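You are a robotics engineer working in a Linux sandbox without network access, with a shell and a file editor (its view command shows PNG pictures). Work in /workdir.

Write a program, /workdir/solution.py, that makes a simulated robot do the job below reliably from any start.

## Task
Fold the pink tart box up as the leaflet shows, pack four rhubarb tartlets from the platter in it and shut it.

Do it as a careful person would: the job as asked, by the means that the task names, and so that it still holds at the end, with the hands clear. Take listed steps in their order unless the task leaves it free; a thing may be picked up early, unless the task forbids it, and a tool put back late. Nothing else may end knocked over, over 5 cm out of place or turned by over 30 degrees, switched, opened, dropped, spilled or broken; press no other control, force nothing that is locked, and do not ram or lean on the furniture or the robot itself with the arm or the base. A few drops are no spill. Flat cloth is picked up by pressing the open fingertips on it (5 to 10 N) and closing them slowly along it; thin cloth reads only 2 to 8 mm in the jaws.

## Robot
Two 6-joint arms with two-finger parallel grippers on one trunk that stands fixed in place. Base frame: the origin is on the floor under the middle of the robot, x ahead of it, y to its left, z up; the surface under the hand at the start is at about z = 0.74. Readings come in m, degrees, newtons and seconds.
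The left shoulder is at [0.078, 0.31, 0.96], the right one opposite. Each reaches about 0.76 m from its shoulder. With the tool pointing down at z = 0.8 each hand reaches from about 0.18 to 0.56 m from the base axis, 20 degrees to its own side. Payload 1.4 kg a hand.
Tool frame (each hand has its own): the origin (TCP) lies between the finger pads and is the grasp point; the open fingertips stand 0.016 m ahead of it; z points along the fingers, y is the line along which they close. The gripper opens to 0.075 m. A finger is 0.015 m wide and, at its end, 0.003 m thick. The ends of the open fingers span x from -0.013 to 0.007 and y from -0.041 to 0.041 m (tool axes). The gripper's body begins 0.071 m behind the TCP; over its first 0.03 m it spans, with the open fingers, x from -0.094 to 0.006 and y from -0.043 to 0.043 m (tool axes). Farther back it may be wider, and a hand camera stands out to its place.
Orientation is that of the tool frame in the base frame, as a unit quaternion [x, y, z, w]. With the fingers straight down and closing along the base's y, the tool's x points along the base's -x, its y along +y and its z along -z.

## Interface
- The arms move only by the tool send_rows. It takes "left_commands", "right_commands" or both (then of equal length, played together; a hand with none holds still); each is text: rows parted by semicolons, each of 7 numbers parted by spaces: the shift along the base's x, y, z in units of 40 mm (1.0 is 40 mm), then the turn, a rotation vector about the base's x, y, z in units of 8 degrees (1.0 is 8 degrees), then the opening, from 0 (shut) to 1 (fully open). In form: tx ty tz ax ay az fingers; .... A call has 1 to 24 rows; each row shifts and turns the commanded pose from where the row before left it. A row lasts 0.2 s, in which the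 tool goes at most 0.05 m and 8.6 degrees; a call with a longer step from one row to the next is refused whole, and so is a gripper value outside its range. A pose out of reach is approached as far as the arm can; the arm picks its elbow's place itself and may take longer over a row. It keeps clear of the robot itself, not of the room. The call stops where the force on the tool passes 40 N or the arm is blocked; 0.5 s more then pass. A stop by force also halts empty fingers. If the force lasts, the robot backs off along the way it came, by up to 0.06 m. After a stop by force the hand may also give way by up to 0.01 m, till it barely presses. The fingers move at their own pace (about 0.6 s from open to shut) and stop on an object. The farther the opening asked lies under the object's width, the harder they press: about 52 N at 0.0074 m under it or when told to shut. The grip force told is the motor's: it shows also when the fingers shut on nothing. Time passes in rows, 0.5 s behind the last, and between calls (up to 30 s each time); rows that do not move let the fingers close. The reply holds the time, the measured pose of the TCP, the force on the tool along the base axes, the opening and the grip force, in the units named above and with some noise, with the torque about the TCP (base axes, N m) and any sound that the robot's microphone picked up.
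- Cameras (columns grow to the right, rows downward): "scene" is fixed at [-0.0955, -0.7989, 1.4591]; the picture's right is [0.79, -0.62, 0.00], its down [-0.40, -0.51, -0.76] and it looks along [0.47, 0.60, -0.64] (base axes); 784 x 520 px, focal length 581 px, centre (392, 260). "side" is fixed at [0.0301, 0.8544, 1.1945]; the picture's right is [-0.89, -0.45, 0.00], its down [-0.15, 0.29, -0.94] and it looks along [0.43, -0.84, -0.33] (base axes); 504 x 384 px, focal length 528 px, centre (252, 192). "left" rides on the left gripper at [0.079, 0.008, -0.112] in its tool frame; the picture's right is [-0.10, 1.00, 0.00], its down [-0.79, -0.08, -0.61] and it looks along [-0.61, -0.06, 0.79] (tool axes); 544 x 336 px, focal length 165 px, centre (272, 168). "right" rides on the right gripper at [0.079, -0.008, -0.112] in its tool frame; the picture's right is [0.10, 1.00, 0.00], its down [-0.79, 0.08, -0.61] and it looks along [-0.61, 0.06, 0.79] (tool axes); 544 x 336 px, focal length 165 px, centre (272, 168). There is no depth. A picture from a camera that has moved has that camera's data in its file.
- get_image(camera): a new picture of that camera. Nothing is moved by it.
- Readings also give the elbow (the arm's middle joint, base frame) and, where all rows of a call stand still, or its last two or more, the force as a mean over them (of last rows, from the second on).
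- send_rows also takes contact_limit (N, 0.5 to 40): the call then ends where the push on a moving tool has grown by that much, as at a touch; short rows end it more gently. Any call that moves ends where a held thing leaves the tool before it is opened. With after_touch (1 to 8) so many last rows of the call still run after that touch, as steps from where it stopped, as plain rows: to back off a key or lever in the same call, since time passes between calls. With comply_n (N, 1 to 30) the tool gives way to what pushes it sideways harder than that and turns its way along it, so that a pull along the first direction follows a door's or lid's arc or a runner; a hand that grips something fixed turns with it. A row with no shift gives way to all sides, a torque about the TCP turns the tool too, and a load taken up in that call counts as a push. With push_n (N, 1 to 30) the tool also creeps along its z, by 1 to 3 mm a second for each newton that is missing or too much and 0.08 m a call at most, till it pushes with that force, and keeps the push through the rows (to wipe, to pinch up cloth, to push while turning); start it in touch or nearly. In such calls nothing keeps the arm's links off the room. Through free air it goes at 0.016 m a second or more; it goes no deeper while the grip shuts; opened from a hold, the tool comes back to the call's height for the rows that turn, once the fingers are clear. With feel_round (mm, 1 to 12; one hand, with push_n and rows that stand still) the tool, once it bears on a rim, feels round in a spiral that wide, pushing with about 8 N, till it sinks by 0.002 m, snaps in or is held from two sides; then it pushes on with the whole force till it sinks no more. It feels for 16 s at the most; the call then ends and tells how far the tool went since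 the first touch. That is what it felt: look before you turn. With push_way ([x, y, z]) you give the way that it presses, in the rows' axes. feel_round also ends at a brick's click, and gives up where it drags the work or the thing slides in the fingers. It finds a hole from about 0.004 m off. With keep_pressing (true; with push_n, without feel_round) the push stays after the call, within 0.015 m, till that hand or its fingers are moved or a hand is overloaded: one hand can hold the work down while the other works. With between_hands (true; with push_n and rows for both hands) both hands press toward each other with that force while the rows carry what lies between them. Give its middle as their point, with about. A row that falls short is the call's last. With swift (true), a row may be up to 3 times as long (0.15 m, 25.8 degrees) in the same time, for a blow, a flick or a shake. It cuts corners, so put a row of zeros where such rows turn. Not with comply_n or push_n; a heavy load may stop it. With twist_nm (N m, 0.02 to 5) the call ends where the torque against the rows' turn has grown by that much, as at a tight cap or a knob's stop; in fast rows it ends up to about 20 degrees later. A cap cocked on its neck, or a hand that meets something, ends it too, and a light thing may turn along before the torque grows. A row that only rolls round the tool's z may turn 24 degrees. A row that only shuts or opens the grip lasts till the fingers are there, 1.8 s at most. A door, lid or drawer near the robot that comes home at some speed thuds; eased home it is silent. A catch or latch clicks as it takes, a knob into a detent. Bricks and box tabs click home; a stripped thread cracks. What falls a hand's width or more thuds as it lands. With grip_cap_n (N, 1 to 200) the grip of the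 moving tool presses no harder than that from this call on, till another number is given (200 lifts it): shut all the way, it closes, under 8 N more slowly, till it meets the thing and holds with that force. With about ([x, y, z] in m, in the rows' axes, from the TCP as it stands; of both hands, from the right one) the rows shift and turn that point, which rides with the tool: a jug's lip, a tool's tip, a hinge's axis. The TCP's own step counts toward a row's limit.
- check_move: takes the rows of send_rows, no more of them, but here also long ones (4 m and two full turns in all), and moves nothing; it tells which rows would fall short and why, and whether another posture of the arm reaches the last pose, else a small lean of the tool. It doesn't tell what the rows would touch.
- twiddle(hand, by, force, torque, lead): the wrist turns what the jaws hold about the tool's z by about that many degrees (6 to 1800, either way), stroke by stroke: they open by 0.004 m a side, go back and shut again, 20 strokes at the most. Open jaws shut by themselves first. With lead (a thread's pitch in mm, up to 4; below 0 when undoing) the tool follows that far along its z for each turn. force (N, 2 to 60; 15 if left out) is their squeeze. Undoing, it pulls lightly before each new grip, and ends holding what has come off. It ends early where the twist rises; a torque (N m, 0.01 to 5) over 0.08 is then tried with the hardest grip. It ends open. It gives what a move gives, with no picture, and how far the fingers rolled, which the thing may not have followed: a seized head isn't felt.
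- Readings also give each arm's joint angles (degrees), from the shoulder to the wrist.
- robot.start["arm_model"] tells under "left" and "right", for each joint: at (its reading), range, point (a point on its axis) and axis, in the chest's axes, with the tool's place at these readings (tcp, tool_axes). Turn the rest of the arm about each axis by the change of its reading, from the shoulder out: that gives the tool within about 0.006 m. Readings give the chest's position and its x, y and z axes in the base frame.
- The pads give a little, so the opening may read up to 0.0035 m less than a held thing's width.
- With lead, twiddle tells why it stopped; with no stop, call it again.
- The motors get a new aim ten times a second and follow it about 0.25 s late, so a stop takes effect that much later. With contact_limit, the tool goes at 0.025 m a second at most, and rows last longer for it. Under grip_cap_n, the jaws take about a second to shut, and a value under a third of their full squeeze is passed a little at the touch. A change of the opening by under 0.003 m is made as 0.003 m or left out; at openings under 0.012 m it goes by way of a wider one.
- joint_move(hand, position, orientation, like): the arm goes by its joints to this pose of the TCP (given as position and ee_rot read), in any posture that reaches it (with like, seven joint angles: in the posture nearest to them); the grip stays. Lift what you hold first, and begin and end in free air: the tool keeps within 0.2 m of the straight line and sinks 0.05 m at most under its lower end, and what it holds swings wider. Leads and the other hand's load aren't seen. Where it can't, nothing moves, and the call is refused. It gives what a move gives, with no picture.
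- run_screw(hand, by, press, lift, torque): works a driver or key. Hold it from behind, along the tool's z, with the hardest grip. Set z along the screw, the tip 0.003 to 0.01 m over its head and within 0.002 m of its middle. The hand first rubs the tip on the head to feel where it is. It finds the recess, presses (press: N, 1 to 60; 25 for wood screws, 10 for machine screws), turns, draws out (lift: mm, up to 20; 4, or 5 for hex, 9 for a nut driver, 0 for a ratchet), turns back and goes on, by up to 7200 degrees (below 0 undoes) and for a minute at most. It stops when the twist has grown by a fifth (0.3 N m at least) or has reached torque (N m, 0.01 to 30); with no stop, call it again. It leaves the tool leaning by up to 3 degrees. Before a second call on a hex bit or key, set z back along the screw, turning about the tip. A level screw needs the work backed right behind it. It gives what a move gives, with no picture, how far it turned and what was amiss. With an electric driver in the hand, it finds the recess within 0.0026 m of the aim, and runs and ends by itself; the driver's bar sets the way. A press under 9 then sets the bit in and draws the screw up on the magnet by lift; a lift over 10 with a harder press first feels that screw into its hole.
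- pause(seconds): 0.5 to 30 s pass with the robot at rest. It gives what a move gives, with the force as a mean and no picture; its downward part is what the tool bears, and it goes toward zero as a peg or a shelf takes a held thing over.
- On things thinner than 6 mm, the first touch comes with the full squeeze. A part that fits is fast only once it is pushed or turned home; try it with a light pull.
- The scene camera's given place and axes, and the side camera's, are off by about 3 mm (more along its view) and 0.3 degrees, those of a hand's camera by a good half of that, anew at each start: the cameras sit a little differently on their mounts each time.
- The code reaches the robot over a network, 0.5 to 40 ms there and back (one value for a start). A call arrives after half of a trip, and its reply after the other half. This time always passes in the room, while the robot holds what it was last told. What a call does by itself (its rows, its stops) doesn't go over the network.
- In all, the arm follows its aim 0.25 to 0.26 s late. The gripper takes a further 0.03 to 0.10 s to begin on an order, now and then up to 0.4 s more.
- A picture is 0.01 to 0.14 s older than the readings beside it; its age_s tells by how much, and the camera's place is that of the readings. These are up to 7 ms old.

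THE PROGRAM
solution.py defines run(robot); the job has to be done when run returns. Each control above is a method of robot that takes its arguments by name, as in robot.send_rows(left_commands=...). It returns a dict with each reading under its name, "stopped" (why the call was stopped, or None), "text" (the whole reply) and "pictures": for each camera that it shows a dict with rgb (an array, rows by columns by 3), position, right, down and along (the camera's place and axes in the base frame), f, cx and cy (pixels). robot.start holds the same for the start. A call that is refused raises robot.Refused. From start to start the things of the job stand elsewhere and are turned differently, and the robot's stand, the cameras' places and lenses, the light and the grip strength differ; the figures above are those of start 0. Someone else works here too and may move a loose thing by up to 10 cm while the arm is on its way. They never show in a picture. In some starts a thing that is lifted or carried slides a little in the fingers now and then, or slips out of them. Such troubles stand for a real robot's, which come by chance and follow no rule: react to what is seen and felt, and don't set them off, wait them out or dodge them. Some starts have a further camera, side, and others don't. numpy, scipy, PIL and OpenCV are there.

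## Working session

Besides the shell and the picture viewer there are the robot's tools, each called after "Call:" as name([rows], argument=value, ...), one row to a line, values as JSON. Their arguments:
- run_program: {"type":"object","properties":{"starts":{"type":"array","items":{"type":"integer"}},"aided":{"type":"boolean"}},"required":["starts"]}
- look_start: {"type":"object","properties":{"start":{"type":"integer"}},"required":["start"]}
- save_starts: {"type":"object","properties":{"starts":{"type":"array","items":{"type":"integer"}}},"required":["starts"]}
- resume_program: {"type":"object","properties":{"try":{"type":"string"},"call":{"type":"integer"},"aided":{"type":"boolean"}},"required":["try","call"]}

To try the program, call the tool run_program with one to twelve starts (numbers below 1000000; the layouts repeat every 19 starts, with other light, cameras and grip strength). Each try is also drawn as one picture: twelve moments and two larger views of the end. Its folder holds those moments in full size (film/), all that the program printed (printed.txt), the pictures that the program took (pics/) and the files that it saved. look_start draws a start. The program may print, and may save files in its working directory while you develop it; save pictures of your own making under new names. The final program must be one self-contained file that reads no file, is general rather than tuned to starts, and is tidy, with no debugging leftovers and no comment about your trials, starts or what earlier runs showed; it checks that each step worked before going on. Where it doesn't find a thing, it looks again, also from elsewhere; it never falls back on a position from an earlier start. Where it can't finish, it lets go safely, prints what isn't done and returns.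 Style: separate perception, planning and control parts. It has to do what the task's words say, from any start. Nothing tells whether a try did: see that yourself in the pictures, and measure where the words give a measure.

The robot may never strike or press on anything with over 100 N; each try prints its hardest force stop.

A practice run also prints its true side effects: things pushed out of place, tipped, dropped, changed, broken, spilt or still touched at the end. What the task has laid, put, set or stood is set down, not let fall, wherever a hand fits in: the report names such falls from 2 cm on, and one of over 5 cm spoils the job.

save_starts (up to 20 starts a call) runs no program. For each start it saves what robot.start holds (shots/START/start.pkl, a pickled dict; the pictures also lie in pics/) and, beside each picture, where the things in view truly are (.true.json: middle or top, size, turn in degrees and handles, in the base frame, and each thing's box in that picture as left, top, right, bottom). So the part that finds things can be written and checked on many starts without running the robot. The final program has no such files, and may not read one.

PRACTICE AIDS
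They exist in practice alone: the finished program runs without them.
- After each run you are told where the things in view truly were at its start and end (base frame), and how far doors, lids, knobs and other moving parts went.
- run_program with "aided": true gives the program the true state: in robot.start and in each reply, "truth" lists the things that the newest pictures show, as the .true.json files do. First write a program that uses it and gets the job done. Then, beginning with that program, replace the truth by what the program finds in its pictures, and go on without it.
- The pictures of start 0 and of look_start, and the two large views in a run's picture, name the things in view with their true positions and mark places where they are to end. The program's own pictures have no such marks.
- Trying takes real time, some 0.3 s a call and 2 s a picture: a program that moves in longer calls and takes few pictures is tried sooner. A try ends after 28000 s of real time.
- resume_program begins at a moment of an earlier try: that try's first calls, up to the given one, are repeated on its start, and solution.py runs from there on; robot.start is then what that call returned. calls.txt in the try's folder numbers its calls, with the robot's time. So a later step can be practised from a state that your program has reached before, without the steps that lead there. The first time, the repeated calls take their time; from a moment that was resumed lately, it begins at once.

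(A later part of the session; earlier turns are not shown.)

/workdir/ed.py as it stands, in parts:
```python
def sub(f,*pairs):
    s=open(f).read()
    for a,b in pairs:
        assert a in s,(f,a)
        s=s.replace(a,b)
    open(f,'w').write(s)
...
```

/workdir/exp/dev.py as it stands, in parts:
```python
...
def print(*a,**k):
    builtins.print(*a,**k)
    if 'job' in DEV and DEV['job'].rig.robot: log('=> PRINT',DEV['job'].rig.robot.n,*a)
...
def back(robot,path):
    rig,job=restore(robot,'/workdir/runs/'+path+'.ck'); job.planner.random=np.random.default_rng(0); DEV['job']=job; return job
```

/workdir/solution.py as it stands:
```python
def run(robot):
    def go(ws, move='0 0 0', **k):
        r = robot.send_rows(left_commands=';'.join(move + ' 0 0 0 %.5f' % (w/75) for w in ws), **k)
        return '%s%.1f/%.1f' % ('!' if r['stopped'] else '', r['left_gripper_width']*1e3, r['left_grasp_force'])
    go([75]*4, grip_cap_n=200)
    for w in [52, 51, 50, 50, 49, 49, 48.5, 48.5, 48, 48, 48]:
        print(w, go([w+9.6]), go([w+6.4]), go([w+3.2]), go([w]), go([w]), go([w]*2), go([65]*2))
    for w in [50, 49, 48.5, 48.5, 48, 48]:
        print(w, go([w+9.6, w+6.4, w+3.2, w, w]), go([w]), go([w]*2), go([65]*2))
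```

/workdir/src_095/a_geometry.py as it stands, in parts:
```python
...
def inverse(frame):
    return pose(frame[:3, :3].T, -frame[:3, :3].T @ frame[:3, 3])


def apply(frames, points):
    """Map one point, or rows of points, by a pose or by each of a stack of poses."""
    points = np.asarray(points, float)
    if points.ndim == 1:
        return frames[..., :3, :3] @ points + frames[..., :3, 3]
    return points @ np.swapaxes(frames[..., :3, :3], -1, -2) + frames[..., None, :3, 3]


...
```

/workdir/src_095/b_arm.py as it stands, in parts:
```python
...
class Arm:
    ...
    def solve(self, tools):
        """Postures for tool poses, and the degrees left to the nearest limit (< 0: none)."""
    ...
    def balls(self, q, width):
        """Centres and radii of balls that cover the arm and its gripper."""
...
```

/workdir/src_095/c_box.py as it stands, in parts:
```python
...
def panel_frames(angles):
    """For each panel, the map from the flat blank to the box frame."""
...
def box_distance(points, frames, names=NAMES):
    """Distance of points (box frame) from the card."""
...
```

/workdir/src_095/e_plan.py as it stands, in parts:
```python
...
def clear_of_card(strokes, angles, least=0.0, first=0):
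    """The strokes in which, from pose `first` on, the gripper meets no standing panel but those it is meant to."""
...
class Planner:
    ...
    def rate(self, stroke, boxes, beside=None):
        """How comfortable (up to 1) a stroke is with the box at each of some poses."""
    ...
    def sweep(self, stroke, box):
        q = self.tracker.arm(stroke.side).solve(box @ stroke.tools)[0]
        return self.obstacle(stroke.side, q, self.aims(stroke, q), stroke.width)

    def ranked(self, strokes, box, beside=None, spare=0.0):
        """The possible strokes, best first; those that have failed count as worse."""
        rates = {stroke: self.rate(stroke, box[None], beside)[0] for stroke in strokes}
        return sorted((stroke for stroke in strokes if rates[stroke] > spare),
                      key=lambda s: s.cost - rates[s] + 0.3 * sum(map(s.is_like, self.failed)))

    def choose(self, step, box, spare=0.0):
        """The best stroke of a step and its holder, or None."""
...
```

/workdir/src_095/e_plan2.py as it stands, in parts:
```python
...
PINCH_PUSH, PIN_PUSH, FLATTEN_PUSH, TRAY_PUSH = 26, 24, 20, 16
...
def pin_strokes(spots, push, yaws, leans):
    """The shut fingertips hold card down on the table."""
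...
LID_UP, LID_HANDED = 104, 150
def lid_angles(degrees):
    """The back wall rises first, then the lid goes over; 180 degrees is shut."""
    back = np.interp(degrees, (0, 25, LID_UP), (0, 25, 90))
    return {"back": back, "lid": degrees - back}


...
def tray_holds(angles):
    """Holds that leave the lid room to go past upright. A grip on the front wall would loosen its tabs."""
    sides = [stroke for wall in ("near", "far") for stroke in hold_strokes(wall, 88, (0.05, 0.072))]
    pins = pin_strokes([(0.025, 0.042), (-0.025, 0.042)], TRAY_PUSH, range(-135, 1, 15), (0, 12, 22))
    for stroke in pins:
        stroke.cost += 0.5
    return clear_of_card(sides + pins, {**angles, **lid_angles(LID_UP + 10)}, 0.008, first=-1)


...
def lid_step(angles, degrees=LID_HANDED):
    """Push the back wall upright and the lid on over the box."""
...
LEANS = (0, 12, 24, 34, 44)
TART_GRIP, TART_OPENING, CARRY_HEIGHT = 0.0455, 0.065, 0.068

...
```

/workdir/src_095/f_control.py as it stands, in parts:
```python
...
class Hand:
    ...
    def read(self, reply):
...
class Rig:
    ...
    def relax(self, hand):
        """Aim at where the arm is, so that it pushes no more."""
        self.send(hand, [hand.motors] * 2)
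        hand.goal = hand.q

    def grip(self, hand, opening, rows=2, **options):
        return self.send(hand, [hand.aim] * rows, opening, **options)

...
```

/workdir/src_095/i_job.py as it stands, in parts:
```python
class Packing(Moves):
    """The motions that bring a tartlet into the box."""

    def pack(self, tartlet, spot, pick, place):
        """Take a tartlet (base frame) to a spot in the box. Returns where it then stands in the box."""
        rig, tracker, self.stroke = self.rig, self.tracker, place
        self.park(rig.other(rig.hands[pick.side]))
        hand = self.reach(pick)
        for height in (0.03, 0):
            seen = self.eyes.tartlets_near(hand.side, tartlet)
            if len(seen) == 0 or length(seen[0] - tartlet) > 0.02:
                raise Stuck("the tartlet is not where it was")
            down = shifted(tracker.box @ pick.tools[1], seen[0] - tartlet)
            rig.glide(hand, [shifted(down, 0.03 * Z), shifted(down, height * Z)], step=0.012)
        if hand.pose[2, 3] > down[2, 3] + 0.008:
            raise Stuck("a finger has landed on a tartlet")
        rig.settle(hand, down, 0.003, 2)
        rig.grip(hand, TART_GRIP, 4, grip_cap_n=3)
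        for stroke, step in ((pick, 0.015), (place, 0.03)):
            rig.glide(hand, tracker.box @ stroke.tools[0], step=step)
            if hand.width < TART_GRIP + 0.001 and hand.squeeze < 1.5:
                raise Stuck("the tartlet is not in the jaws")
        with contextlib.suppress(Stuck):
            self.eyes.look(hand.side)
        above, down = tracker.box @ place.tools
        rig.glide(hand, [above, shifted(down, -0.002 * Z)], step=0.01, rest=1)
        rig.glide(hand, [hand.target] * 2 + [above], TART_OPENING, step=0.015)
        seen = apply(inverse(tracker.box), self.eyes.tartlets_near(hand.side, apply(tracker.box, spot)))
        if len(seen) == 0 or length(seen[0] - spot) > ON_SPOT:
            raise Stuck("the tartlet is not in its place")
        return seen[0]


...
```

```bash
cd /workdir; ./mk.sh e40; sed -n 1,243p src/e_plan.py; grep -n -B1 -A14 '^GRIPPER' src/b_arm.py; grep -n -A16 'def balls' src/b_arm.py
```

```text
# =====================================================================================
# Planning
# =====================================================================================

DOWN = np.diag([-1.0, 1.0, -1.0])
FINGER_BALLS = np.count_nonzero(FINGER_SIDE)


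def joint_path(arm, start, end, speed=1.0):
    """A smooth line in joint space, one posture a row."""
    frames = arm.forward(np.linspace(start, end, 6))
    steps = np.array([difference(a, b) for a, b in zip(frames, frames[1:])])
    rows = 5 * max(length(steps[:, :3]).max() / 0.04, length(steps[:, 3:]).max() / 0.13) / speed
    pace = np.cumsum([0.5] + [1.0] * int(rows) + [0.5, 0.2])
    return [start + (end - start) * t for t in pace / pace[-1]]


def line(start, end, step=0.01, degrees=6.0):
    """Tool poses on a straight line, without the first."""
    change = difference(start, end)
    count = 1 + int(max(length(change[:3]) / step, np.degrees(length(change[3:])) / degrees))
    return [moved(start, change * (i + 1) / count) for i in range(count)]


def tool_at(rotation, point, on_tool=(-0.0035, 0, TIP)):
    """The tool pose that puts a point of the tool on a point in space."""
    return pose(rotation, np.asarray(point) - rotation @ np.asarray(on_tool, float))


def backed(tool, distance):
    return shifted(tool, -distance * tool[:3, 2])


def upright_tool(closing):
    """Rotation of a tool that points down and closes along a level direction."""
    return np.array([np.cross(closing, -Z), closing, -Z]).T


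def leaning(yaw, lean):
    """Rotation of a tool that points `lean` degrees off straight down, toward a heading."""
    return turn_deg(Z, yaw) @ DOWN @ turn_deg(Y, -lean)


def fingertip(rotation, width=0.0, toward=Z):
    """In the tool frame, the lower corner of the end of the finger on one side."""
    return np.array([-0.0035 - 0.0055 * np.clip(10 * rotation[2, 0], -1, 1),
                     np.sign(rotation[:, 1] @ toward) * width / 2, TIP])


class Stroke:
    """One way to do a step: the poses (box frame) that a hand has to reach."""
    kind = "grip"

    def __init__(self, side, cost=0.0, touches=(), **details):
        self.side, self.cost, self.touches = side, cost, list(touches)
        self.__dict__.update(details)

    def through(self, tools, width=FULL_OPEN, push=0.0):
        """Set the poses, with the opening and the downward push at each."""
        self.tools = np.array(tools)
        self.width, self.push = (np.broadcast_to(value, len(self.tools)) for value in (width, push))
        return self

    def is_like(self, other):
        return self.side == other.side and np.allclose(self.tools[-1], other.tools[-1], atol=0.1)


class Step:
    """The strokes that can do a step, and those with which the other hand can steady the box."""

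    def __init__(self, angles, strokes, holders=None):
        self.strokes = clear_of_card(strokes, angles)
        self.holders = holders and clear_of_card(holders, angles)


def clear_of_card(strokes, angles, least=0.0, first=0):
    """The strokes in which, from pose `first` on, the gripper meets no standing panel but those it is meant to."""
    frames = panel_frames(angles)
    standing = [n for n in NAMES if apply(frames[n], PANELS[n].outline)[:, 2].max() > 0.01]

    def clear(stroke):
        names = [n for n in standing if n not in stroke.touches]
        centres = gripper_centres(stroke.tools[first:], stroke.width[first:])
        return np.min(box_distance(centres, frames, names) - GRIPPER[:, 3]) > least

    return [stroke for stroke in strokes if clear(stroke)]


def gap(balls, others):
    """Least distance between two sets of balls; the first may be a stack of sets."""
    (centres, radii), (other_centres, other_radii) = balls, others
    squares = ((centres ** 2).sum(-1)[..., None] + (other_centres ** 2).sum(-1)
               - 2 * centres @ other_centres.T)
    return (np.sqrt(np.abs(squares)) - radii[:, None] - other_radii).min((-1, -2))


def merged(centres, radii):
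    return centres.reshape(-1, 3), np.resize(radii, centres.size // 3)


class Planner:
    """Chooses strokes, places for the box and free paths. Room below 0 is too little."""
    PLACES = np.array(list(itertools.product(
        np.arange(0.28, 0.47, 0.02), np.arange(-0.36, -0.03, 0.02), np.radians(np.arange(-42, 31, 6)))))
    BORNE = np.array([(x, y, 0) for x in (-0.06, 0.06) for y in (0.08, -0.2)])
    SPARE = 0.35

    def __init__(self, tracker, table):
        self.tracker, self.table = tracker, table
        self.random = np.random.default_rng(0)
        self.failed = []

    def bodies(self, side, q, width):
        """An arm as balls: where it truly is, and where the robot's own keep-out takes it to be."""
        tracker = self.tracker
        return (tracker.arm(side).balls(q, width),
                tracker.arms[side].balls(q - tracker[side, "zero"], width))

    def room(self, side, q, width, beside=None, aim=False, picking=False):
        """Spare distance of an arm from the robot, the table and what stands on it."""
        true, read = self.bodies(side, q, width)
        centres, radii = read[0][..., 3:, :], read[1][3:]
        plate = length(np.maximum(np.abs(centres - PLATE_CENTRE) - PLATE_HALF, 0)) - 0.02
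        rooms = [(np.minimum(plate, length(centres[..., :2]) - 0.06) - radii).min(-1)]
        gripper, foot = centres[..., -len(GRIPPER):, :], self.tracker.arms[side].points[0]
        for part in (foot, *np.moveaxis(read[0][..., :3, None, :], -3, 0)):
            rooms.append((length(gripper - part) - GRIPPER[:, 3]).min(-1) - 0.055)
        if beside is not None:
            rooms.append(gap(read, beside[1]) - 0.008)
        if not aim:
            centres, radii = true
            things = self.table.distance(centres) - 0.01 - radii
            rooms.append(things[..., :-FINGER_BALLS if picking else None].min(-1))
            rooms.append((centres[..., 2] - radii)[..., :-FINGER_BALLS].min(-1) - TABLE - CARD)
            if beside is not None:
                rooms.append(gap(true, beside[0]) - 0.004)
        return np.min(rooms, 0)

    def aims(self, stroke, q):
        """The aims that give a stroke's push in its postures."""
        return q + self.tracker.arm(stroke.side).strain(q, -np.outer(stroke.push, Z))

    def rate(self, stroke, boxes, beside=None):
        """How comfortable (up to 1) a stroke is with the box at each of some poses."""
        q, margin = self.tracker.arm(stroke.side).solve(boxes[:, None] @ stroke.tools)
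        score = np.minimum((margin.min(1) - 2) / 8, 1)
        score[np.abs(np.diff(q, axis=1)).max((1, 2), initial=0) > 2] = -9
        fit = score > 0
        if fit.any():
            q = q[fit]
            room = self.room(stroke.side, q, stroke.width, beside, picking=stroke.kind == "pick")
            if stroke.push.any():
                borne = self.table.support(apply(boxes[fit, None] @ stroke.tools, TIPS)) - 0.02
                room = np.min([room, np.where(stroke.push > 0, borne, room),
                               self.room(stroke.side, self.aims(stroke, q), stroke.width, beside, True)], 0)
            score[fit] = np.minimum(score[fit], room.min(1) / 0.015)
        return score

    def obstacle(self, side, q, aims, width):
        """An arm in some postures as one obstacle for the other."""
        return (merged(*self.bodies(side, q, width)[0]),
                merged(*self.bodies(side, np.array([q, aims]), width)[1]))

    def standing(self, hand):
        return self.obstacle(hand.side, hand.q, hand.q + hand.aim - hand.motors, hand.width)

    def sweep(self, stroke, box):
        q = self.tracker.arm(stroke.side).solve(box @ stroke.tools)[0]
        return self.obstacle(stroke.side, q, self.aims(stroke, q), stroke.width)

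    def ranked(self, strokes, box, beside=None, spare=0.0):
        """The possible strokes, best first; those that have failed count as worse."""
        rates = {stroke: self.rate(stroke, box[None], beside)[0] for stroke in strokes}
        return sorted((stroke for stroke in strokes if rates[stroke] > spare),
                      key=lambda s: s.cost - rates[s] + 0.3 * sum(map(s.is_like, self.failed)))

    def choose(self, step, box, spare=0.0):
        """The best stroke of a step and its holder, or None."""
        strokes = self.ranked(step.strokes, box, spare=spare)
        if step.holders is None:
            return (strokes[0], None) if strokes else None
        holders = self.ranked(step.holders, box, spare=spare)
        for stroke in strokes[:10]:
            others = [holder for holder in holders if holder.side != stroke.side]
            for holder in self.ranked(others, box, self.sweep(stroke, box), spare):
                return stroke, holder
        return None

    def overhang(self, boxes):
        return -self.table.support(apply(boxes, self.BORNE)).min(-1)

    def teeters(self):
        """Whether the box has crept so near the table's edge that it should be slid back by a wall."""
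        return self.overhang(self.tracker.box) > 0.03 and has_handle(self.tracker.angles)

    def free_places(self):
        """The places (x, y, yaw) to which the box can slide, and what is bad about each."""
        now, frames = self.tracker["place"], panel_frames(self.tracker.angles)
        rim = np.vstack([apply(frames[name], RIMS[name][0][::6]) for name in NAMES])
        places = np.vstack([now, self.PLACES])
        ways = np.array([[placed(*p) for p in np.linspace(now, place, 6)] for place in places])
        clear = self.table.distance(apply(ways, rim)).min(-1)
        overhang = self.overhang(ways[:, -1])
        free = (clear.min(1) >= min(clear[0, 0], 0.015) - 0.003) & (clear[:, -1] > 0.015) & (overhang < 0.02)
        free[0] = True
        cost = length((places - now) * (1, 1, 0.2)) + 25 * np.maximum(overhang, 0)
        cost[1:] += 0.3
        return places[free], cost[free]

    def best_place(self, steps):
        """A pose of the box that suits the first step and, if it can, those that follow."""
        places, cost = self.free_places()
        boxes = np.array([placed(*place) for place in places])
        gains, parts = [], []
        for k, step in enumerate(steps):
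            groups = [step.strokes, step.holders or []]
            rates = [np.reshape([self.rate(s, boxes) for s in group], (-1, len(boxes))) for group in groups]
            gain = np.zeros(len(boxes))
            for stroke, rate in zip(step.strokes, rates[0]):
                others = [holder.side != stroke.side for holder in groups[1]]
                if step.holders is not None:
                    rate = np.minimum(rate, rates[1][others].max(0, initial=0))
                gain = np.maximum(gain, (rate > self.SPARE) * (2 + rate - stroke.cost))
            gains.append((gain + 20 * (gain > 0) * (k == 0)) * 0.8 ** k)
            parts.append([list(zip(group, rate)) for group, rate in zip(groups, rates)])
        gains, checked = np.array(gains), set()
        while True:
            score = (gains * np.cumprod(gains > 0, 0)).sum(0) - cost
            best = score.argmax()
            if gains[0, best] == 0:
                raise Stuck("there is no place on the table where the hands can do it")
            if best in checked:
                return boxes[best]
            checked.add(best)
            for k, step in enumerate(steps):
                if step.holders is not None and gains[:k + 1, best].all():
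                    part = copy.copy(step)
                    part.strokes, part.holders = (
                        [s for s, rate in group if rate[best] > self.SPARE] for group in parts[k])
                    if not self.choose(part, boxes[best], self.SPARE):
                        gains[k] *= np.minimum(1, 0.9 + 2 * length((places - places[best]) * (1, 0.5, 0.15)))
                        gains[k, best] = 0

131-
132:GRIPPER, FINGER_SIDE = gripper_balls()
133-
93:    def balls(self, q, width):
94-        """Centres and radii of balls that cover the arm and its gripper."""
95-        links = self.links(q)
96-        shoulder, elbow, knuckle = self.points[1:4]
97-        crook, motor = elbow + (0.05, 0, 0.055), self.wrist + 0.06 * X
98-        parts = [(1, beads(shoulder, elbow, 0.05, 0.055, 6)),
99-                 (2, beads(crook, knuckle, 0.045, 0.04, 6)),
100-                 (3, beads(self.wrist - 0.01 * X, motor, 0.038, 0.038, 3)),
101-                 (3, beads(knuckle, motor + 0.03 * Z, 0.03, 0.03, 2))]
102-        parts = [(apply(links[j], b[:, :3]), b[:, 3]) for j, b in parts]
103-        parts.append((gripper_centres(links[5] @ self.tool, width), GRIPPER[:, 3]))
104-        return np.concatenate([c for c, _ in parts], -2), np.concatenate([r for _, r in parts])
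105-
106-
107-def beads(start, end, first_radius, last_radius, count):
108-    return np.linspace([*start, first_radius], [*end, last_radius], count)
109-
```

```bash
cd /workdir; cat > t71.py <<'E'
import sys
exec(open('solution.py').read())
log=lambda *a:None
for s in sys.argv[1:]:
    job=back(None,f'095_start{s}/fold_back'); tr=job.tracker; pl=job.planner
    ang={**tr.angles,'back':21,'lid':0}
    st=lid_step(ang,LID_UP); ch=pl.choose(st,tr.box)
    fr=panel_frames({**ang,**lid_angles(LID_UP)})
    print(s,I(tr['place']*(1e3,1e3,57.3)),len(st.holders))
    hs=pl.ranked([h for h in st.holders if h.side=='left'],tr.box,pl.sweep(ch[0],tr.box))
    for h in hs[:12]:
        arm=tr.arm('left'); q=arm.solve(tr.box@h.tools[-1])[0]
        c,r=arm.balls(q,0.0); d=box_distance(apply(inverse(tr.box),c),fr,['lid','flap','near wing','far wing'])-r
        z=h.tools[-1][:3,2]
        print('   ',h.kind,'*' if h is ch[1] else ' ','x',round(apply(h.tools[-1],TIP*Z)[0],3),'yaw',round(np.degrees(np.arctan2(-h.tools[-1][1,0],-h.tools[-1][0,0]))),'lean',round(np.degrees(np.arccos(-z[2]))),'rate %.2f'%pl.rate(h,tr.box[None],pl.sweep(ch[0],tr.box))[0],'clear',round(d.min()*1e3),d.argmin(),'grip',round(d[17:].min()*1e3))
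E
python3 t71.py 206 60 214 217
```

```text
206 415,-59,16 78
    pin * x -0.027 yaw -45 lean 0 rate 1.00 clear -25 16 grip 24
    pin   x -0.028 yaw -30 lean 0 rate 1.00 clear -23 16 grip 34
    pin   x -0.028 yaw -15 lean 0 rate 1.00 clear -20 16 grip 35
    pin   x 0.024 yaw -135 lean 12 rate 1.00 clear -26 16 grip 30
    pin   x 0.024 yaw -120 lean 12 rate 1.00 clear -29 16 grip 27
    pin   x 0.024 yaw -105 lean 12 rate 1.00 clear -31 16 grip 27
    pin   x 0.025 yaw -90 lean 12 rate 1.00 clear -30 16 grip 13
    pin   x 0.027 yaw 0 lean 12 rate 1.00 clear -26 16 grip 23
    pin   x -0.024 yaw -45 lean 12 rate 1.00 clear -30 16 grip 30
    pin   x -0.023 yaw -30 lean 12 rate 1.00 clear -31 16 grip 38
    pin   x -0.023 yaw -15 lean 12 rate 1.00 clear -30 16 grip 43
    pin   x 0.024 yaw -135 lean 22 rate 1.00 clear -12 14 grip 41
60 342,-169,11 68Traceback (most recent call last):
  File "/workdir/t71.py", line 10, in <module>
    hs=pl.ranked([h for h in st.holders if h.side=='left'],tr.box,pl.sweep(ch[0],tr.box))
                                                                           ~~^^^
TypeError: 'NoneType' object is not subscriptable
```

```bash
cd /workdir; cat > t71.py <<'E'
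import sys
exec(open('solution.py').read())
log=lambda *a:None
for s in sys.argv[1:]:
    job=back(None,f'095_start{s}/fold_back'); tr=job.tracker; pl=job.planner
    ang={**tr.angles,'back':21,'lid':0,'flap':60}
    st=lid_step(ang,LID_UP); ch=pl.ranked(st.strokes,tr.box)
    up={**ang,**lid_angles(LID_UP)}; fr=panel_frames(up)
    pins=clear_of_card(pin_strokes([(x,y) for x in (-.05,-.025,0,.025,.05) for y in (.03,.042,.054,.062)],16,range(-180,46,15),(0,12,22,32)),up,.006,-1)
    print(s,I(tr['place']*(1e3,1e3,57.3)),len(pins))
    hs=pl.ranked([h for h in pins if h.side=='left'],tr.box,pl.sweep(ch[0],tr.box),.2); out=[]
    for h in hs:
        arm=tr.arm('left'); q=arm.solve(tr.box@h.tools[-1])[0]
        c,r=arm.balls(q,0.0); d=box_distance(apply(inverse(tr.box),c),fr,['lid','flap','near wing','far wing'])-r
        z=h.tools[-1][:3,2]
        out.append((round(d.min()*1e3),I(apply(h.tools[-1],TIP*Z)[:2]*1e3),round(np.degrees(np.arctan2(-h.tools[-1][1,0],-h.tools[-1][0,0]))),round(np.degrees(np.arccos(-z[2])))))
    print('   ',len(out),sorted(out)[::-1][:9])
E
python3 t71.py 205 206 60 212 213 214 217; sed -n '/    def prepare/,/    def reach/p' src/g_moves.py | head -60;  sed -n '/^def hold_strokes/,/^def /p' src/e_plan2.py
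```

```text
205 402,-122,12 878
    234 [(19, '25,28', -90, 32), (18, '50,28', -75, 32), (18, '0,28', -90, 32), (17, '0,28', -105, 32), (16, '25,28', -75, 32), (16, '-25,28', -90, 32), (15, '50,28', -90, 32), (15, '0,28', -75, 32), (15, '-50,28', -90, 32)]
206 415,-59,16 938
    316 [(18, '25,28', -90, 32), (17, '50,28', -75, 32), (17, '0,28', -90, 32), (16, '25,28', -75, 32), (16, '0,28', -105, 32), (16, '-25,28', -90, 32), (15, '50,28', -90, 32), (15, '0,28', -75, 32), (15, '-50,28', -90, 32)]
60 342,-169,11 944
    def prepare(self, step, later=()):
        """Get the box to where a step can be done and have it steadied. Returns the stroke."""
        planner, tracker = self.planner, self.tracker
        for hand in self.rig.hands.values():
            if hand.holding and any(map(hand.holding.is_like, step.holders or [])):
                strokes = [s for s in step.strokes if s.side != hand.side]
                for stroke in planner.ranked(strokes, tracker.box, planner.standing(hand)):
                    return stroke
        self.release()
        for moves in range(4):
            choice = planner.choose(step, tracker.box, 0.1)
            if choice and (moves or not planner.teeters()):
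                if choice[1]:
                    self.hold(choice[1])
                return choice[0]
            later = list(later)
            self.move_box(planner.best_place([step, *later]))
        raise Stuck("the hands do not reach")


def hold_strokes(name, degrees, places=(0, 0.05, -0.05)):
    """Take a standing panel by its faces."""
    strokes = hinge_grips(name, (16, 31), places)
    for stroke in strokes:
        grip, stroke.degrees = face_pose(stroke, degrees), degrees
        stroke.through([backed(grip, 0.06), grip], [GAPE, 0.01])
    return strokes


def pin_strokes(spots, push, yaws, leans):Traceback (most recent call last):
  File "/workdir/t71.py", line 11, in <module>
    hs=pl.ranked([h for h in pins if h.side=='left'],tr.box,pl.sweep(ch[0],tr.box),.2); out=[]
                                                                     ~~^^^
IndexError: list index out of range
```

```bash
cd /workdir; cat > t71.py <<'E'
import sys
exec(open('solution.py').read())
log=lambda *a:None
for s in sys.argv[1:]:
    job=back(None,f'095_start{s}/fold_back'); tr=job.tracker; pl=job.planner
    ang={**tr.angles,'back':21,'lid':0,'flap':60}
    up={**ang,**lid_angles(LID_UP)}; fr=panel_frames(up)
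    pins=clear_of_card(pin_strokes([(x,y) for x in (-.03,.03) for y in (.02,.03,.04)],16,range(-135,-14,15),(26,32,38,44)),{**ang,**lid_angles(LID_UP+10)},.008,-1)
    print(s,I(tr['place']*(1e3,1e3,57.3)),len(pins))
    hs=pl.ranked([h for h in pins if h.side=='left'],tr.box,None,.2); out={}
    for h in hs:
        arm=tr.arm('left'); q=arm.solve(tr.box@h.tools[-1])[0]
        c,r=arm.balls(q,0.0); d=box_distance(apply(inverse(tr.box),c),fr,['lid','flap','near wing','far wing'])-r
        z=h.tools[-1][:3,2]
        out.setdefault((round(np.degrees(np.arccos(-z[2]))),I(np.round(apply(h.tools[-1],TIP*Z)[:2],2)*1e3)),[]).append(f'{round(np.degrees(np.arctan2(-h.tools[-1][1,0],-h.tools[-1][0,0])))}:{round(d.min()*1e3)}')
    for k in sorted(out): print('   ',k,' '.join(out[k]))
E
python3 t71.py 206 60 217
```

```text
206 415,-59,16 158
    (26, '-30,20') -60:-17 -45:-19
    (26, '-30,30') -135:-12 -120:-3 -60:-10 -45:-14
    (26, '-30,40') -135:-2 -105:5 -75:3 -45:-6
    (26, '30,20') -135:-26 -120:-16 -105:-7 -45:-19 -30:-19 -15:-27
    (26, '30,30') -135:-16 -120:-10 -105:0 -60:-7 -45:-12 -30:-16 -15:-23
    (26, '30,40') -135:-6 -105:7 -90:8 -75:6 -45:-4 -30:-10 -15:-13
    (32, '-30,20') -135:-6 -120:4 -60:-2
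    (32, '-30,30') -135:4 -120:12 -105:14 -60:7
    (32, '30,20') -135:-5 -120:-3 -105:4 -75:6 -60:0 -45:-8
    (32, '30,30') -135:4 -120:7 -105:13 -90:18 -75:16 -60:10 -45:1
    (38, '-30,20') -135:10 -120:20 -105:25 -90:24
    (38, '-30,30') -135:19 -90:33
    (38, '30,20') -135:16 -120:17 -105:22 -90:28 -75:27 -60:19 -45:6
    (38, '30,30') -135:25 -90:36 -45:16
60 342,-169,11 142
    (26, '30,20') -135:-25 -120:-15
    (26, '30,30') -135:-20 -120:-10 -60:-10 -45:-14
    (26, '30,40') -135:-11 -120:-4 -105:4 -75:2 -60:-1 -45:-7
    (32, '30,20') -135:-11 -120:-7 -60:-3
    (32, '30,30') -135:-2 -120:2 -105:10 -75:13 -60:7
    (38, '30,20') -135:10 -120:12 -90:25 -75:24 -60:16
    (38, '30,30') -135:19 -90:34
217 327,-214,7 128
    (26, '-30,30') -120:-6 -135:-13
    (26, '-30,40') -135:-3 -105:2 -75:1
    (26, '30,30') -60:-10 -45:-14
    (26, '30,40') -105:4 -75:3 -45:-6
    (32, '-30,20') -135:-7 -120:0
    (32, '-30,30') -135:3 -120:8 -105:12
    (32, '30,20') -60:-2 -45:-10
    (32, '30,30') -120:3 -75:13 -60:7 -45:-2
    (38, '-30,20') -135:8 -120:16 -105:22 -90:24
    (38, '-30,30') -135:15
    (38, '30,20') -90:24 -75:24 -60:16 -45:4
    (38, '30,30') -45:13
```

```bash
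cd /workdir; cat > /tmp/p.py <<'E'
from ed import *
sub('src/e_plan2.py',
 ('pin_strokes([(0.025, 0.042), (-0.025, 0.042)], TRAY_PUSH, range(-135, 1, 15), (0, 12, 22))',
  'pin_strokes([(0.03, 0.024), (-0.03, 0.024)], TRAY_PUSH, range(-135, -44, 15), (36, 40))'),
 ('''    """Holds that leave the lid room to go past upright. A grip on the front wall would loosen its tabs."""''',
  '''    """Holds that leave the lid room to go past upright: a side wall, or the floor with the wrist over the front."""'''),
 ('TART_GRIP, TART_OPENING, CARRY_HEIGHT = 0.0455, 0.065, 0.068','TART_GRIP, TART_OPENING, CARRY_HEIGHT = 0.048, 0.065, 0.068'))
sub('src/i_job.py',
 ('''    """The motions that bring a tartlet into the box."""
''','''    """The motions that bring a tartlet into the box."""
    JAW_STEP = 0.0032

    def clasp(self, hand):
        """Close on a tartlet in the smallest steps that the jaws make, to a squeeze of about 3 N."""
        self.rig.relax(hand)
        for steps in (3, 2, 1, 0):
            self.rig.grip(hand, TART_GRIP + steps * self.JAW_STEP, 1, tries=1)
        if hand.squeeze < 1:
            self.rig.grip(hand, TART_GRIP - self.JAW_STEP, 1, tries=1)
'''),
 ('        rig.grip(hand, TART_GRIP, 4, grip_cap_n=3)\n','        self.clasp(hand)\n'),
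 ('if hand.width < TART_GRIP + 0.001 and hand.squeeze < 1.5:','if hand.squeeze < 0.5:'))
E
PYTHONPATH=. python3 /tmp/p.py; grep -n 'grip_cap\|adrift' src/*.py; sed -n '/^class Moves/,/    def prepare/p' src/g_moves.py
```

```text
src/f_control.py:22:        self.adrift = False
src/f_control.py:136:                hand.aim, hand.goal, hand.adrift = steps[reached - 1][0] if reached else start, hand.q, True
src/f_control.py:141:                hand.adrift = other.adrift = True
src/f_control.py:155:        hand.aim, hand.adrift = hand.motors.copy(), False
src/g_moves.py:14:        if hand.adrift:
src/g_moves.py:78:        rig.glide(hand, shifted(tool, -0.003 * Z), step=0.006, grip_cap_n=200)
src/g_moves.py:100:        self.rig.grip(hand, 0.0, grip_cap_n=200)
src/g_moves.py:130:                  step=0.02, rest=1, grip_cap_n=200)
src/g_moves.py:222:            if hand.adrift:
src/h_folds.py:65:        rig.glide(hand, [hand.target, box @ grip], 0.0, rest=2, grip_cap_n=200)
src/h_folds.py:127:                      step=0.005, degrees=3, rest=1, grip_cap_n=200)
class Moves:
    """Free travel, and the small motions that the steps are made of."""

    def __init__(self, rig, eyes, planner):
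        self.rig, self.eyes, self.planner, self.tracker = rig, eyes, planner, rig.tracker
        self.stroke = None

    def travel(self, hand, tool, opening=None):
        """Go to a pose on a way that keeps clear of everything."""
        other = self.rig.other(hand)
        if hand.adrift:
            self.rig.anchor(hand)
        end, margin = hand.arm.solve(tool)
        if margin < -2:
            raise Stuck(f"the {hand.side} hand does not reach")
        width = max(hand.width, opening or 0)
        stops = self.planner.route(hand.side, hand.goal, end, width, self.planner.standing(other))
        path = [q for a, b in zip([hand.goal, *stops], stops) for q in joint_path(hand.arm, a, b)]
        if not self.rig.follow(hand, path, opening):
            raise Stuck(f"the {hand.side} arm was stopped")
        if hand.lag(tool) > 0.016:
            self.rig.anchor(hand)
            self.rig.glide(hand, tool)

    def park(self, hand):
        outward = np.sign(hand.model.points[0, 1]) * 25
        spot = hand.model.points[0] + 0.24 * heading(outward) + 0.06 * Z
        if length(hand.pose[:3, 3] - spot) > 0.03:
            self.travel(hand, pose(turn_deg(Z, outward) @ DOWN, spot))

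    def reach(self, stroke, opening=FULL_OPEN):
        """Bring a hand to the first pose of its stroke, with the other arm out of the way."""
        hand = self.rig.hands[stroke.side]
        other = self.rig.other(hand)
        balls = other.arm.balls(other.q, other.width)
        if not other.holding and gap(balls, self.planner.sweep(stroke, self.tracker.box)[0]) < 0.08:
            self.park(other)
        self.travel(hand, self.tracker.box @ stroke.tools[0], opening)
        return hand

    def begin(self, stroke, opening=FULL_OPEN):
        """Reach for a stroke, and see from there that the box is still where it was."""
        self.stroke = stroke
        hand, before = self.reach(stroke, opening), self.tracker["place"]
        self.eyes.look(hand.side)
        if length((self.tracker["place"] - before) * (1, 1, 0.15)) > 0.02:
            raise Stuck("the box has been moved")
        return hand

    def see(self, hand, expected):
        """See whether the creases that a hand has worked on have come to rest as expected."""
        self.tracker.expect_creases(expected, 6)
        self.eyes.look(hand.side, *self.eyes.fixed)

    def lookouts(self, spot, sides=SIDES):
        """The strokes from which a hand can look at a spot on the table, best first."""
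        box = self.tracker.box
        step = lookout_step(self.tracker.angles, apply(inverse(box), (*spot[:2], TABLE)), sides)
        return self.planner.ranked(step.strokes, box, spare=0.5)

    def overlook(self, spot, choice=0):
        """Bring a hand to one of the places from which it sees a spot. Returns its camera's name."""
        strokes = self.lookouts(spot)
        if not strokes:
            raise Stuck("no hand gets a view")
        stroke = strokes[7 * choice % len(strokes)]
        self.park(self.rig.other(self.rig.hands[stroke.side]))
        return self.reach(stroke).side

    def press(self, hand, tool, force, sideways=0, tolerance=0.0025):
        """Set the fingertips down at a pose and lean on them."""
        rig = self.rig
        rig.glide(hand, shifted(tool, 0.008 * Z), step=0.015)
        rig.settle(hand, shifted(tool, 0.007 * Z), tolerance)
        rig.glide(hand, shifted(tool, -0.003 * Z), step=0.006, grip_cap_n=200)
        if not rig.glide(hand, [hand.pose] * 3, push=[-0.45 * force * Z, -0.8 * force * Z, sideways - force * Z]):
            raise Stuck("the push was stopped")

    def let_off(self, hand):
        """Ease a push before lifting, so that the hand does not spring."""
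        here, hand.holding = hand.pose, None
        self.rig.glide(hand, here, push=-3 * Z, rest=1)
        self.rig.glide(hand, [shifted(here, 0.006 * Z), shifted(here, 0.075 * Z)], step=0.02)

    def let_go(self, hand, opening=GAPE):
        """Open the jaws and draw the fingers back, toward the shoulder where the reach ends."""
        hand.holding, here = None, hand.target
        inward = unit((hand.model.points[0] - here[:3, 3]) * (1, 1, 0))
        ends = np.array([shifted(backed(here, 0.07), shift * inward) for shift in np.arange(0, 0.05, 0.005)])
        self.rig.glide(hand, [here, here, ends[np.minimum(hand.arm.solve(ends)[1], 0).argmax()]], opening, step=0.02)

    def seize(self, hand, *tools):
        """Take a panel by its faces."""
        self.rig.glide(hand, tools, step=0.015)
        if apply(inverse(tools[-1]) @ hand.pose, TIPS)[2] < TIP - 0.009:
            raise Stuck("a finger has landed on the card")
        self.rig.grip(hand, 0.0, grip_cap_n=200)
        self.check_grip(hand)

    def check_grip(self, hand):
        """Jaws that have crept shut hold weakly; they grip in full when shut from a little open."""
        if hand.squeeze < 20:
            self.rig.send(hand, [hand.aim] * 4, [0.01, 0.01, 0, 0])
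        if hand.width < 0.0008:
            raise Stuck("the jaws are empty")

    def carried(self, hand, grip):
        """The box has gone along with a hand that had the pose `grip` in the box frame."""
        rotation = hand.pose[:3, :3] @ grip[:3, :3].T
        rotation = turn(Z * np.arctan2(rotation[1, 0] - rotation[0, 1], rotation[0, 0] + rotation[1, 1]))
        self.box_at(pose(rotation, apply(hand.pose, TIPS) - rotation @ apply(grip, TIPS)))

    def box_at(self, box):
        self.tracker.expect_box([*box[:2, 3], np.arctan2(box[1, 0], box[0, 0])], 0.005)

    def clasp(self, hand, stroke, rest, degrees, force):
        """Shut the jaws on a slanting panel, which stands it up. Returns their way."""
        rig, panel, box = self.rig, stroke.panel, self.tracker.box
        bite = min(BITE, panel.depth * np.sin(np.radians(rest)) - CARD)
        first = box @ clasp_pose(stroke, rest, bite)[0]
        rig.glide(hand, [shifted(hand.target, 0.008 * Z), shifted(first, 0.008 * Z), first], FULL_OPEN,
                  np.outer([0, 0, bite < BITE], -3 * Z), degrees=8)
        slants = np.linspace(1 / np.tan(np.radians(rest)), 1 / np.tan(np.radians(degrees)), 7)
        way = [clasp_pose(stroke, np.degrees(np.arctan2(1, slant)), bite) for slant in slants]
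        tools, widths = map(np.array, zip(*way))
        rig.glide(hand, box @ tools, np.where(widths > 0.011, widths - 0.004, 0), -force * Z,
                  step=0.02, rest=1, grip_cap_n=200)
        self.check_grip(hand)
        self.carried(hand, tools[-1])
        return tools, widths

    def move_box(self, goal):
        """Slide the box toward a pose by one of its side walls."""
        planner, box, angles = self.planner, self.tracker.box, self.tracker.angles
        way = np.array(line(box, goal, 0.02, 6))
        strokes = [s for name in ("near", "far") if angles[name] >= RAISED for s in hold_strokes(name, 86)]
        strokes = planner.ranked(clear_of_card(strokes, angles), box)
        reaches = [(np.minimum.accumulate(planner.rate(s, way)) > 0).sum() for s in strokes]
        if not any(reaches):
            raise Stuck("no hand can slide the box")
        stroke, goal = strokes[np.argmax(reaches)], way[max(reaches) - 1]
        self.park(self.rig.other(self.rig.hands[stroke.side]))
        if angles[stroke.name] < 70:
            hand = self.begin(stroke)
            self.clasp(hand, stroke, angles[stroke.name], 90, 2)
        else:
            hand = self.begin(stroke, GAPE)
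            self.seize(hand, self.tracker.box @ face_pose(stroke, (angles[stroke.name] + 88) / 2))
        grip = inverse(self.tracker.box) @ hand.pose
        self.rig.glide(hand, [box @ grip for box in line(self.tracker.box, goal, 0.015, 4)], push=-2 * Z, step=0.04)
        self.carried(hand, grip)
        self.let_go(hand)
        self.see(hand, {stroke.name: max(angles[stroke.name], rest_angle(84))})

    def hold(self, stroke):
        """Steady the box by one of its panels, or by standing on it."""
        if stroke.kind == "straddle":
            return self.square_up(stroke)
        hand = self.begin(stroke, stroke.width[0])
        tool = self.tracker.box @ stroke.tools[1]
        if stroke.kind == "pin":
            self.press(hand, tool, stroke.push[1], tolerance=0.005)
        elif stroke.kind == "stop":
            self.rig.glide(hand, self.tracker.box @ stroke.tools[1:], rest=1)
        else:
            now, due = (on_face(a, 0.8 * stroke.panel.depth)[0] for a in (
                slope_of(stroke.name, self.tracker.angles), stroke.degrees))
            above, down = (self.tracker.box @ shifted(t, (now - due) * stroke.panel.outward) for t in stroke.tools)
            self.seize(hand, above, down)
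            self.rig.glide(hand, tool, push=-2.5 * Z)
        hand.holding = stroke
        return hand

    def square_up(self, stroke):
        """One hand holds a side wall upright till the other stands on both back ears."""
        rig, planner, tracker = self.rig, self.planner, self.tracker
        grips = [s for wall in ("near", "far") for s in hold_strokes(wall, 91, (0.065, 0.04)) if s.side != stroke.side]
        grips = planner.ranked(clear_of_card(grips, tracker.angles), tracker.box, planner.sweep(stroke, tracker.box))
        if not grips:
            raise Stuck("no hand reaches a side wall")
        helper = self.hold(grips[0])
        tracker.expect_crease(grips[0].name, 90, 2)
        hand = self.begin(stroke)
        box, angles, loose = tracker.box, tracker.angles, "near" if grips[0].name == "far" else "far"
        tools = [box @ shifted(stroke.tools[1], ear_seat(loose, a, angles) - ear_seat(loose, 92, angles))
                 for a in np.linspace(angles[loose], 92, 4)]
        rig.glide(hand, shifted(tools[0], 0.008 * Z), step=0.015)
        rig.settle(hand, shifted(tools[0], 0.007 * Z), 0.0025)
        rig.glide(hand, tools, push=-2 * Z, step=0.005, rest=1)
        rig.glide(hand, [hand.pose] * 2, push=np.outer((0.5, 1), -stroke.push[1] * Z))
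        if hand.pose[2, 3] < tools[-1][2, 3] - 0.012:
            raise Stuck("the fingertips have missed the back ears")
        hand.holding = stroke
        tracker.expect_creases({"near": 91, "far": 91}, 2)
        self.let_go(helper)
        return hand

    def release(self):
        """The hands that steady the box let go of it."""
        for hand in self.rig.hands.values():
            if hand.holding and hand.holding.push.any():
                self.let_off(hand)
            elif hand.holding:
                stroke, hand.holding = hand.holding, None
                away = hand.target @ inverse(stroke.tools[-1]) @ stroke.tools[0]
                self.rig.glide(hand, [hand.target] * 2 + [away], stroke.width[0], step=0.02)

    def withdraw(self):
        """Stop pushing, let go and back both hands out of the box, the working hand first."""
        rig, to_box, frames = self.rig, inverse(self.tracker.box), panel_frames(self.tracker.angles)
        for hand in sorted(rig.hands.values(), key=lambda hand: bool(hand.holding)):
            tips = apply(to_box @ hand.pose, TIPS)
            if hand.holding or min(tips[2] - WALL, box_distance(tips, frames)) < 0.02:
                rig.relax(hand)
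                self.let_go(hand, max(hand.width + 0.016, GAPE))
                if hand.squeeze > 4:
                    rig.grip(hand, FULL_OPEN)
        for hand in rig.hands.values():
            if hand.adrift:
                rig.anchor(hand)

    def prepare(self, step, later=()):
```

```bash
cd /workdir; cat > /tmp/p.py <<'E'
from ed import *
sub('src/i_job.py',('def clasp(self, hand):','def close_gently(self, hand):'),('        self.clasp(hand)\n','        self.close_gently(hand)\n'))
E
PYTHONPATH=. python3 /tmp/p.py; sed -i 's/, grip_cap_n=200)/)/' src/g_moves.py src/h_folds.py; grep -n grip_cap src/*.py; diff -r src src_095; ./mk.sh e40; cat fall.sh; timeout 560 ./fall.sh 0 3 8 10 15 16 2>&1 | tail -30 | cut -c1-200
```

```text
diff -r src/e_plan2.py src_095/e_plan2.py
231c231
<     """Holds that leave the lid room to go past upright: a side wall, or the floor with the wrist over the front."""
---
>     """Holds that leave the lid room to go past upright. A grip on the front wall would loosen its tabs."""
233c233
<     pins = pin_strokes([(0.03, 0.024), (-0.03, 0.024)], TRAY_PUSH, range(-135, -44, 15), (36, 40))
---
>     pins = pin_strokes([(0.025, 0.042), (-0.025, 0.042)], TRAY_PUSH, range(-135, 1, 15), (0, 12, 22))
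322c322
< TART_GRIP, TART_OPENING, CARRY_HEIGHT = 0.048, 0.065, 0.068
---
> TART_GRIP, TART_OPENING, CARRY_HEIGHT = 0.0455, 0.065, 0.068
diff -r src/g_moves.py src_095/g_moves.py
78c78
<         rig.glide(hand, shifted(tool, -0.003 * Z), step=0.006)
---
>         rig.glide(hand, shifted(tool, -0.003 * Z), step=0.006, grip_cap_n=200)
100c100
<         self.rig.grip(hand, 0.0)
---
>         self.rig.grip(hand, 0.0, grip_cap_n=200)
130c130
<                   step=0.02, rest=1)
---
>                   step=0.02, rest=1, grip_cap_n=200)
diff -r src/h_folds.py src_095/h_folds.py
65c65
<         rig.glide(hand, [hand.target, box @ grip], 0.0, rest=2)
---
>         rig.glide(hand, [hand.target, box @ grip], 0.0, rest=2, grip_cap_n=200)
127c127
<                       step=0.005, degrees=3, rest=1)
---
>                       step=0.005, degrees=3, rest=1, grip_cap_n=200)
diff -r src/i_job.py src_095/i_job.py
3,11d2
<     JAW_STEP = 0.0032
< 
<     def close_gently(self, hand):
<         """Close on a tartlet in the smallest steps that the jaws make, to a squeeze of about 3 N."""
<         self.rig.relax(hand)
<         for steps in (3, 2, 1, 0):
<             self.rig.grip(hand, TART_GRIP + steps * self.JAW_STEP, 1, tries=1)
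<         if hand.squeeze < 1:
<             self.rig.grip(hand, TART_GRIP - self.JAW_STEP, 1, tries=1)
27c18
<         self.close_gently(hand)
---
>         rig.grip(hand, TART_GRIP, 4, grip_cap_n=3)
30c21
<             if hand.squeeze < 0.5:
---
>             if hand.width < TART_GRIP + 0.001 and hand.squeeze < 1.5:
#!/bin/sh
export OMP_NUM_THREADS=1 OPENBLAS_NUM_THREADS=1
echo ${@:-$(seq 0 18)} | tr ' ' '\n' | timeout 570 xargs -P2 -I{} sh -c 'python3 fake.py {} 2>&1 | uniq -c | tail -4 | tr -s " \n" " " | tail -c 260; echo' | grep .
 1 DONE shut 1 S 0 cpu 29 sim 788 moves 6 
 1 DONE shut 1 S 3 cpu 42 sim 758 moves 6 
 1 DONE shut 1 S 10 cpu 33 sim 773 moves 7 
 1 DONE shut 1 S 8 cpu 65 sim 770 moves 9 
 1 DONE shut 1 S 16 cpu 41 sim 774 moves 4 
 1 DONE shut 1 S 15 cpu 65 sim 794 moves 9 
```

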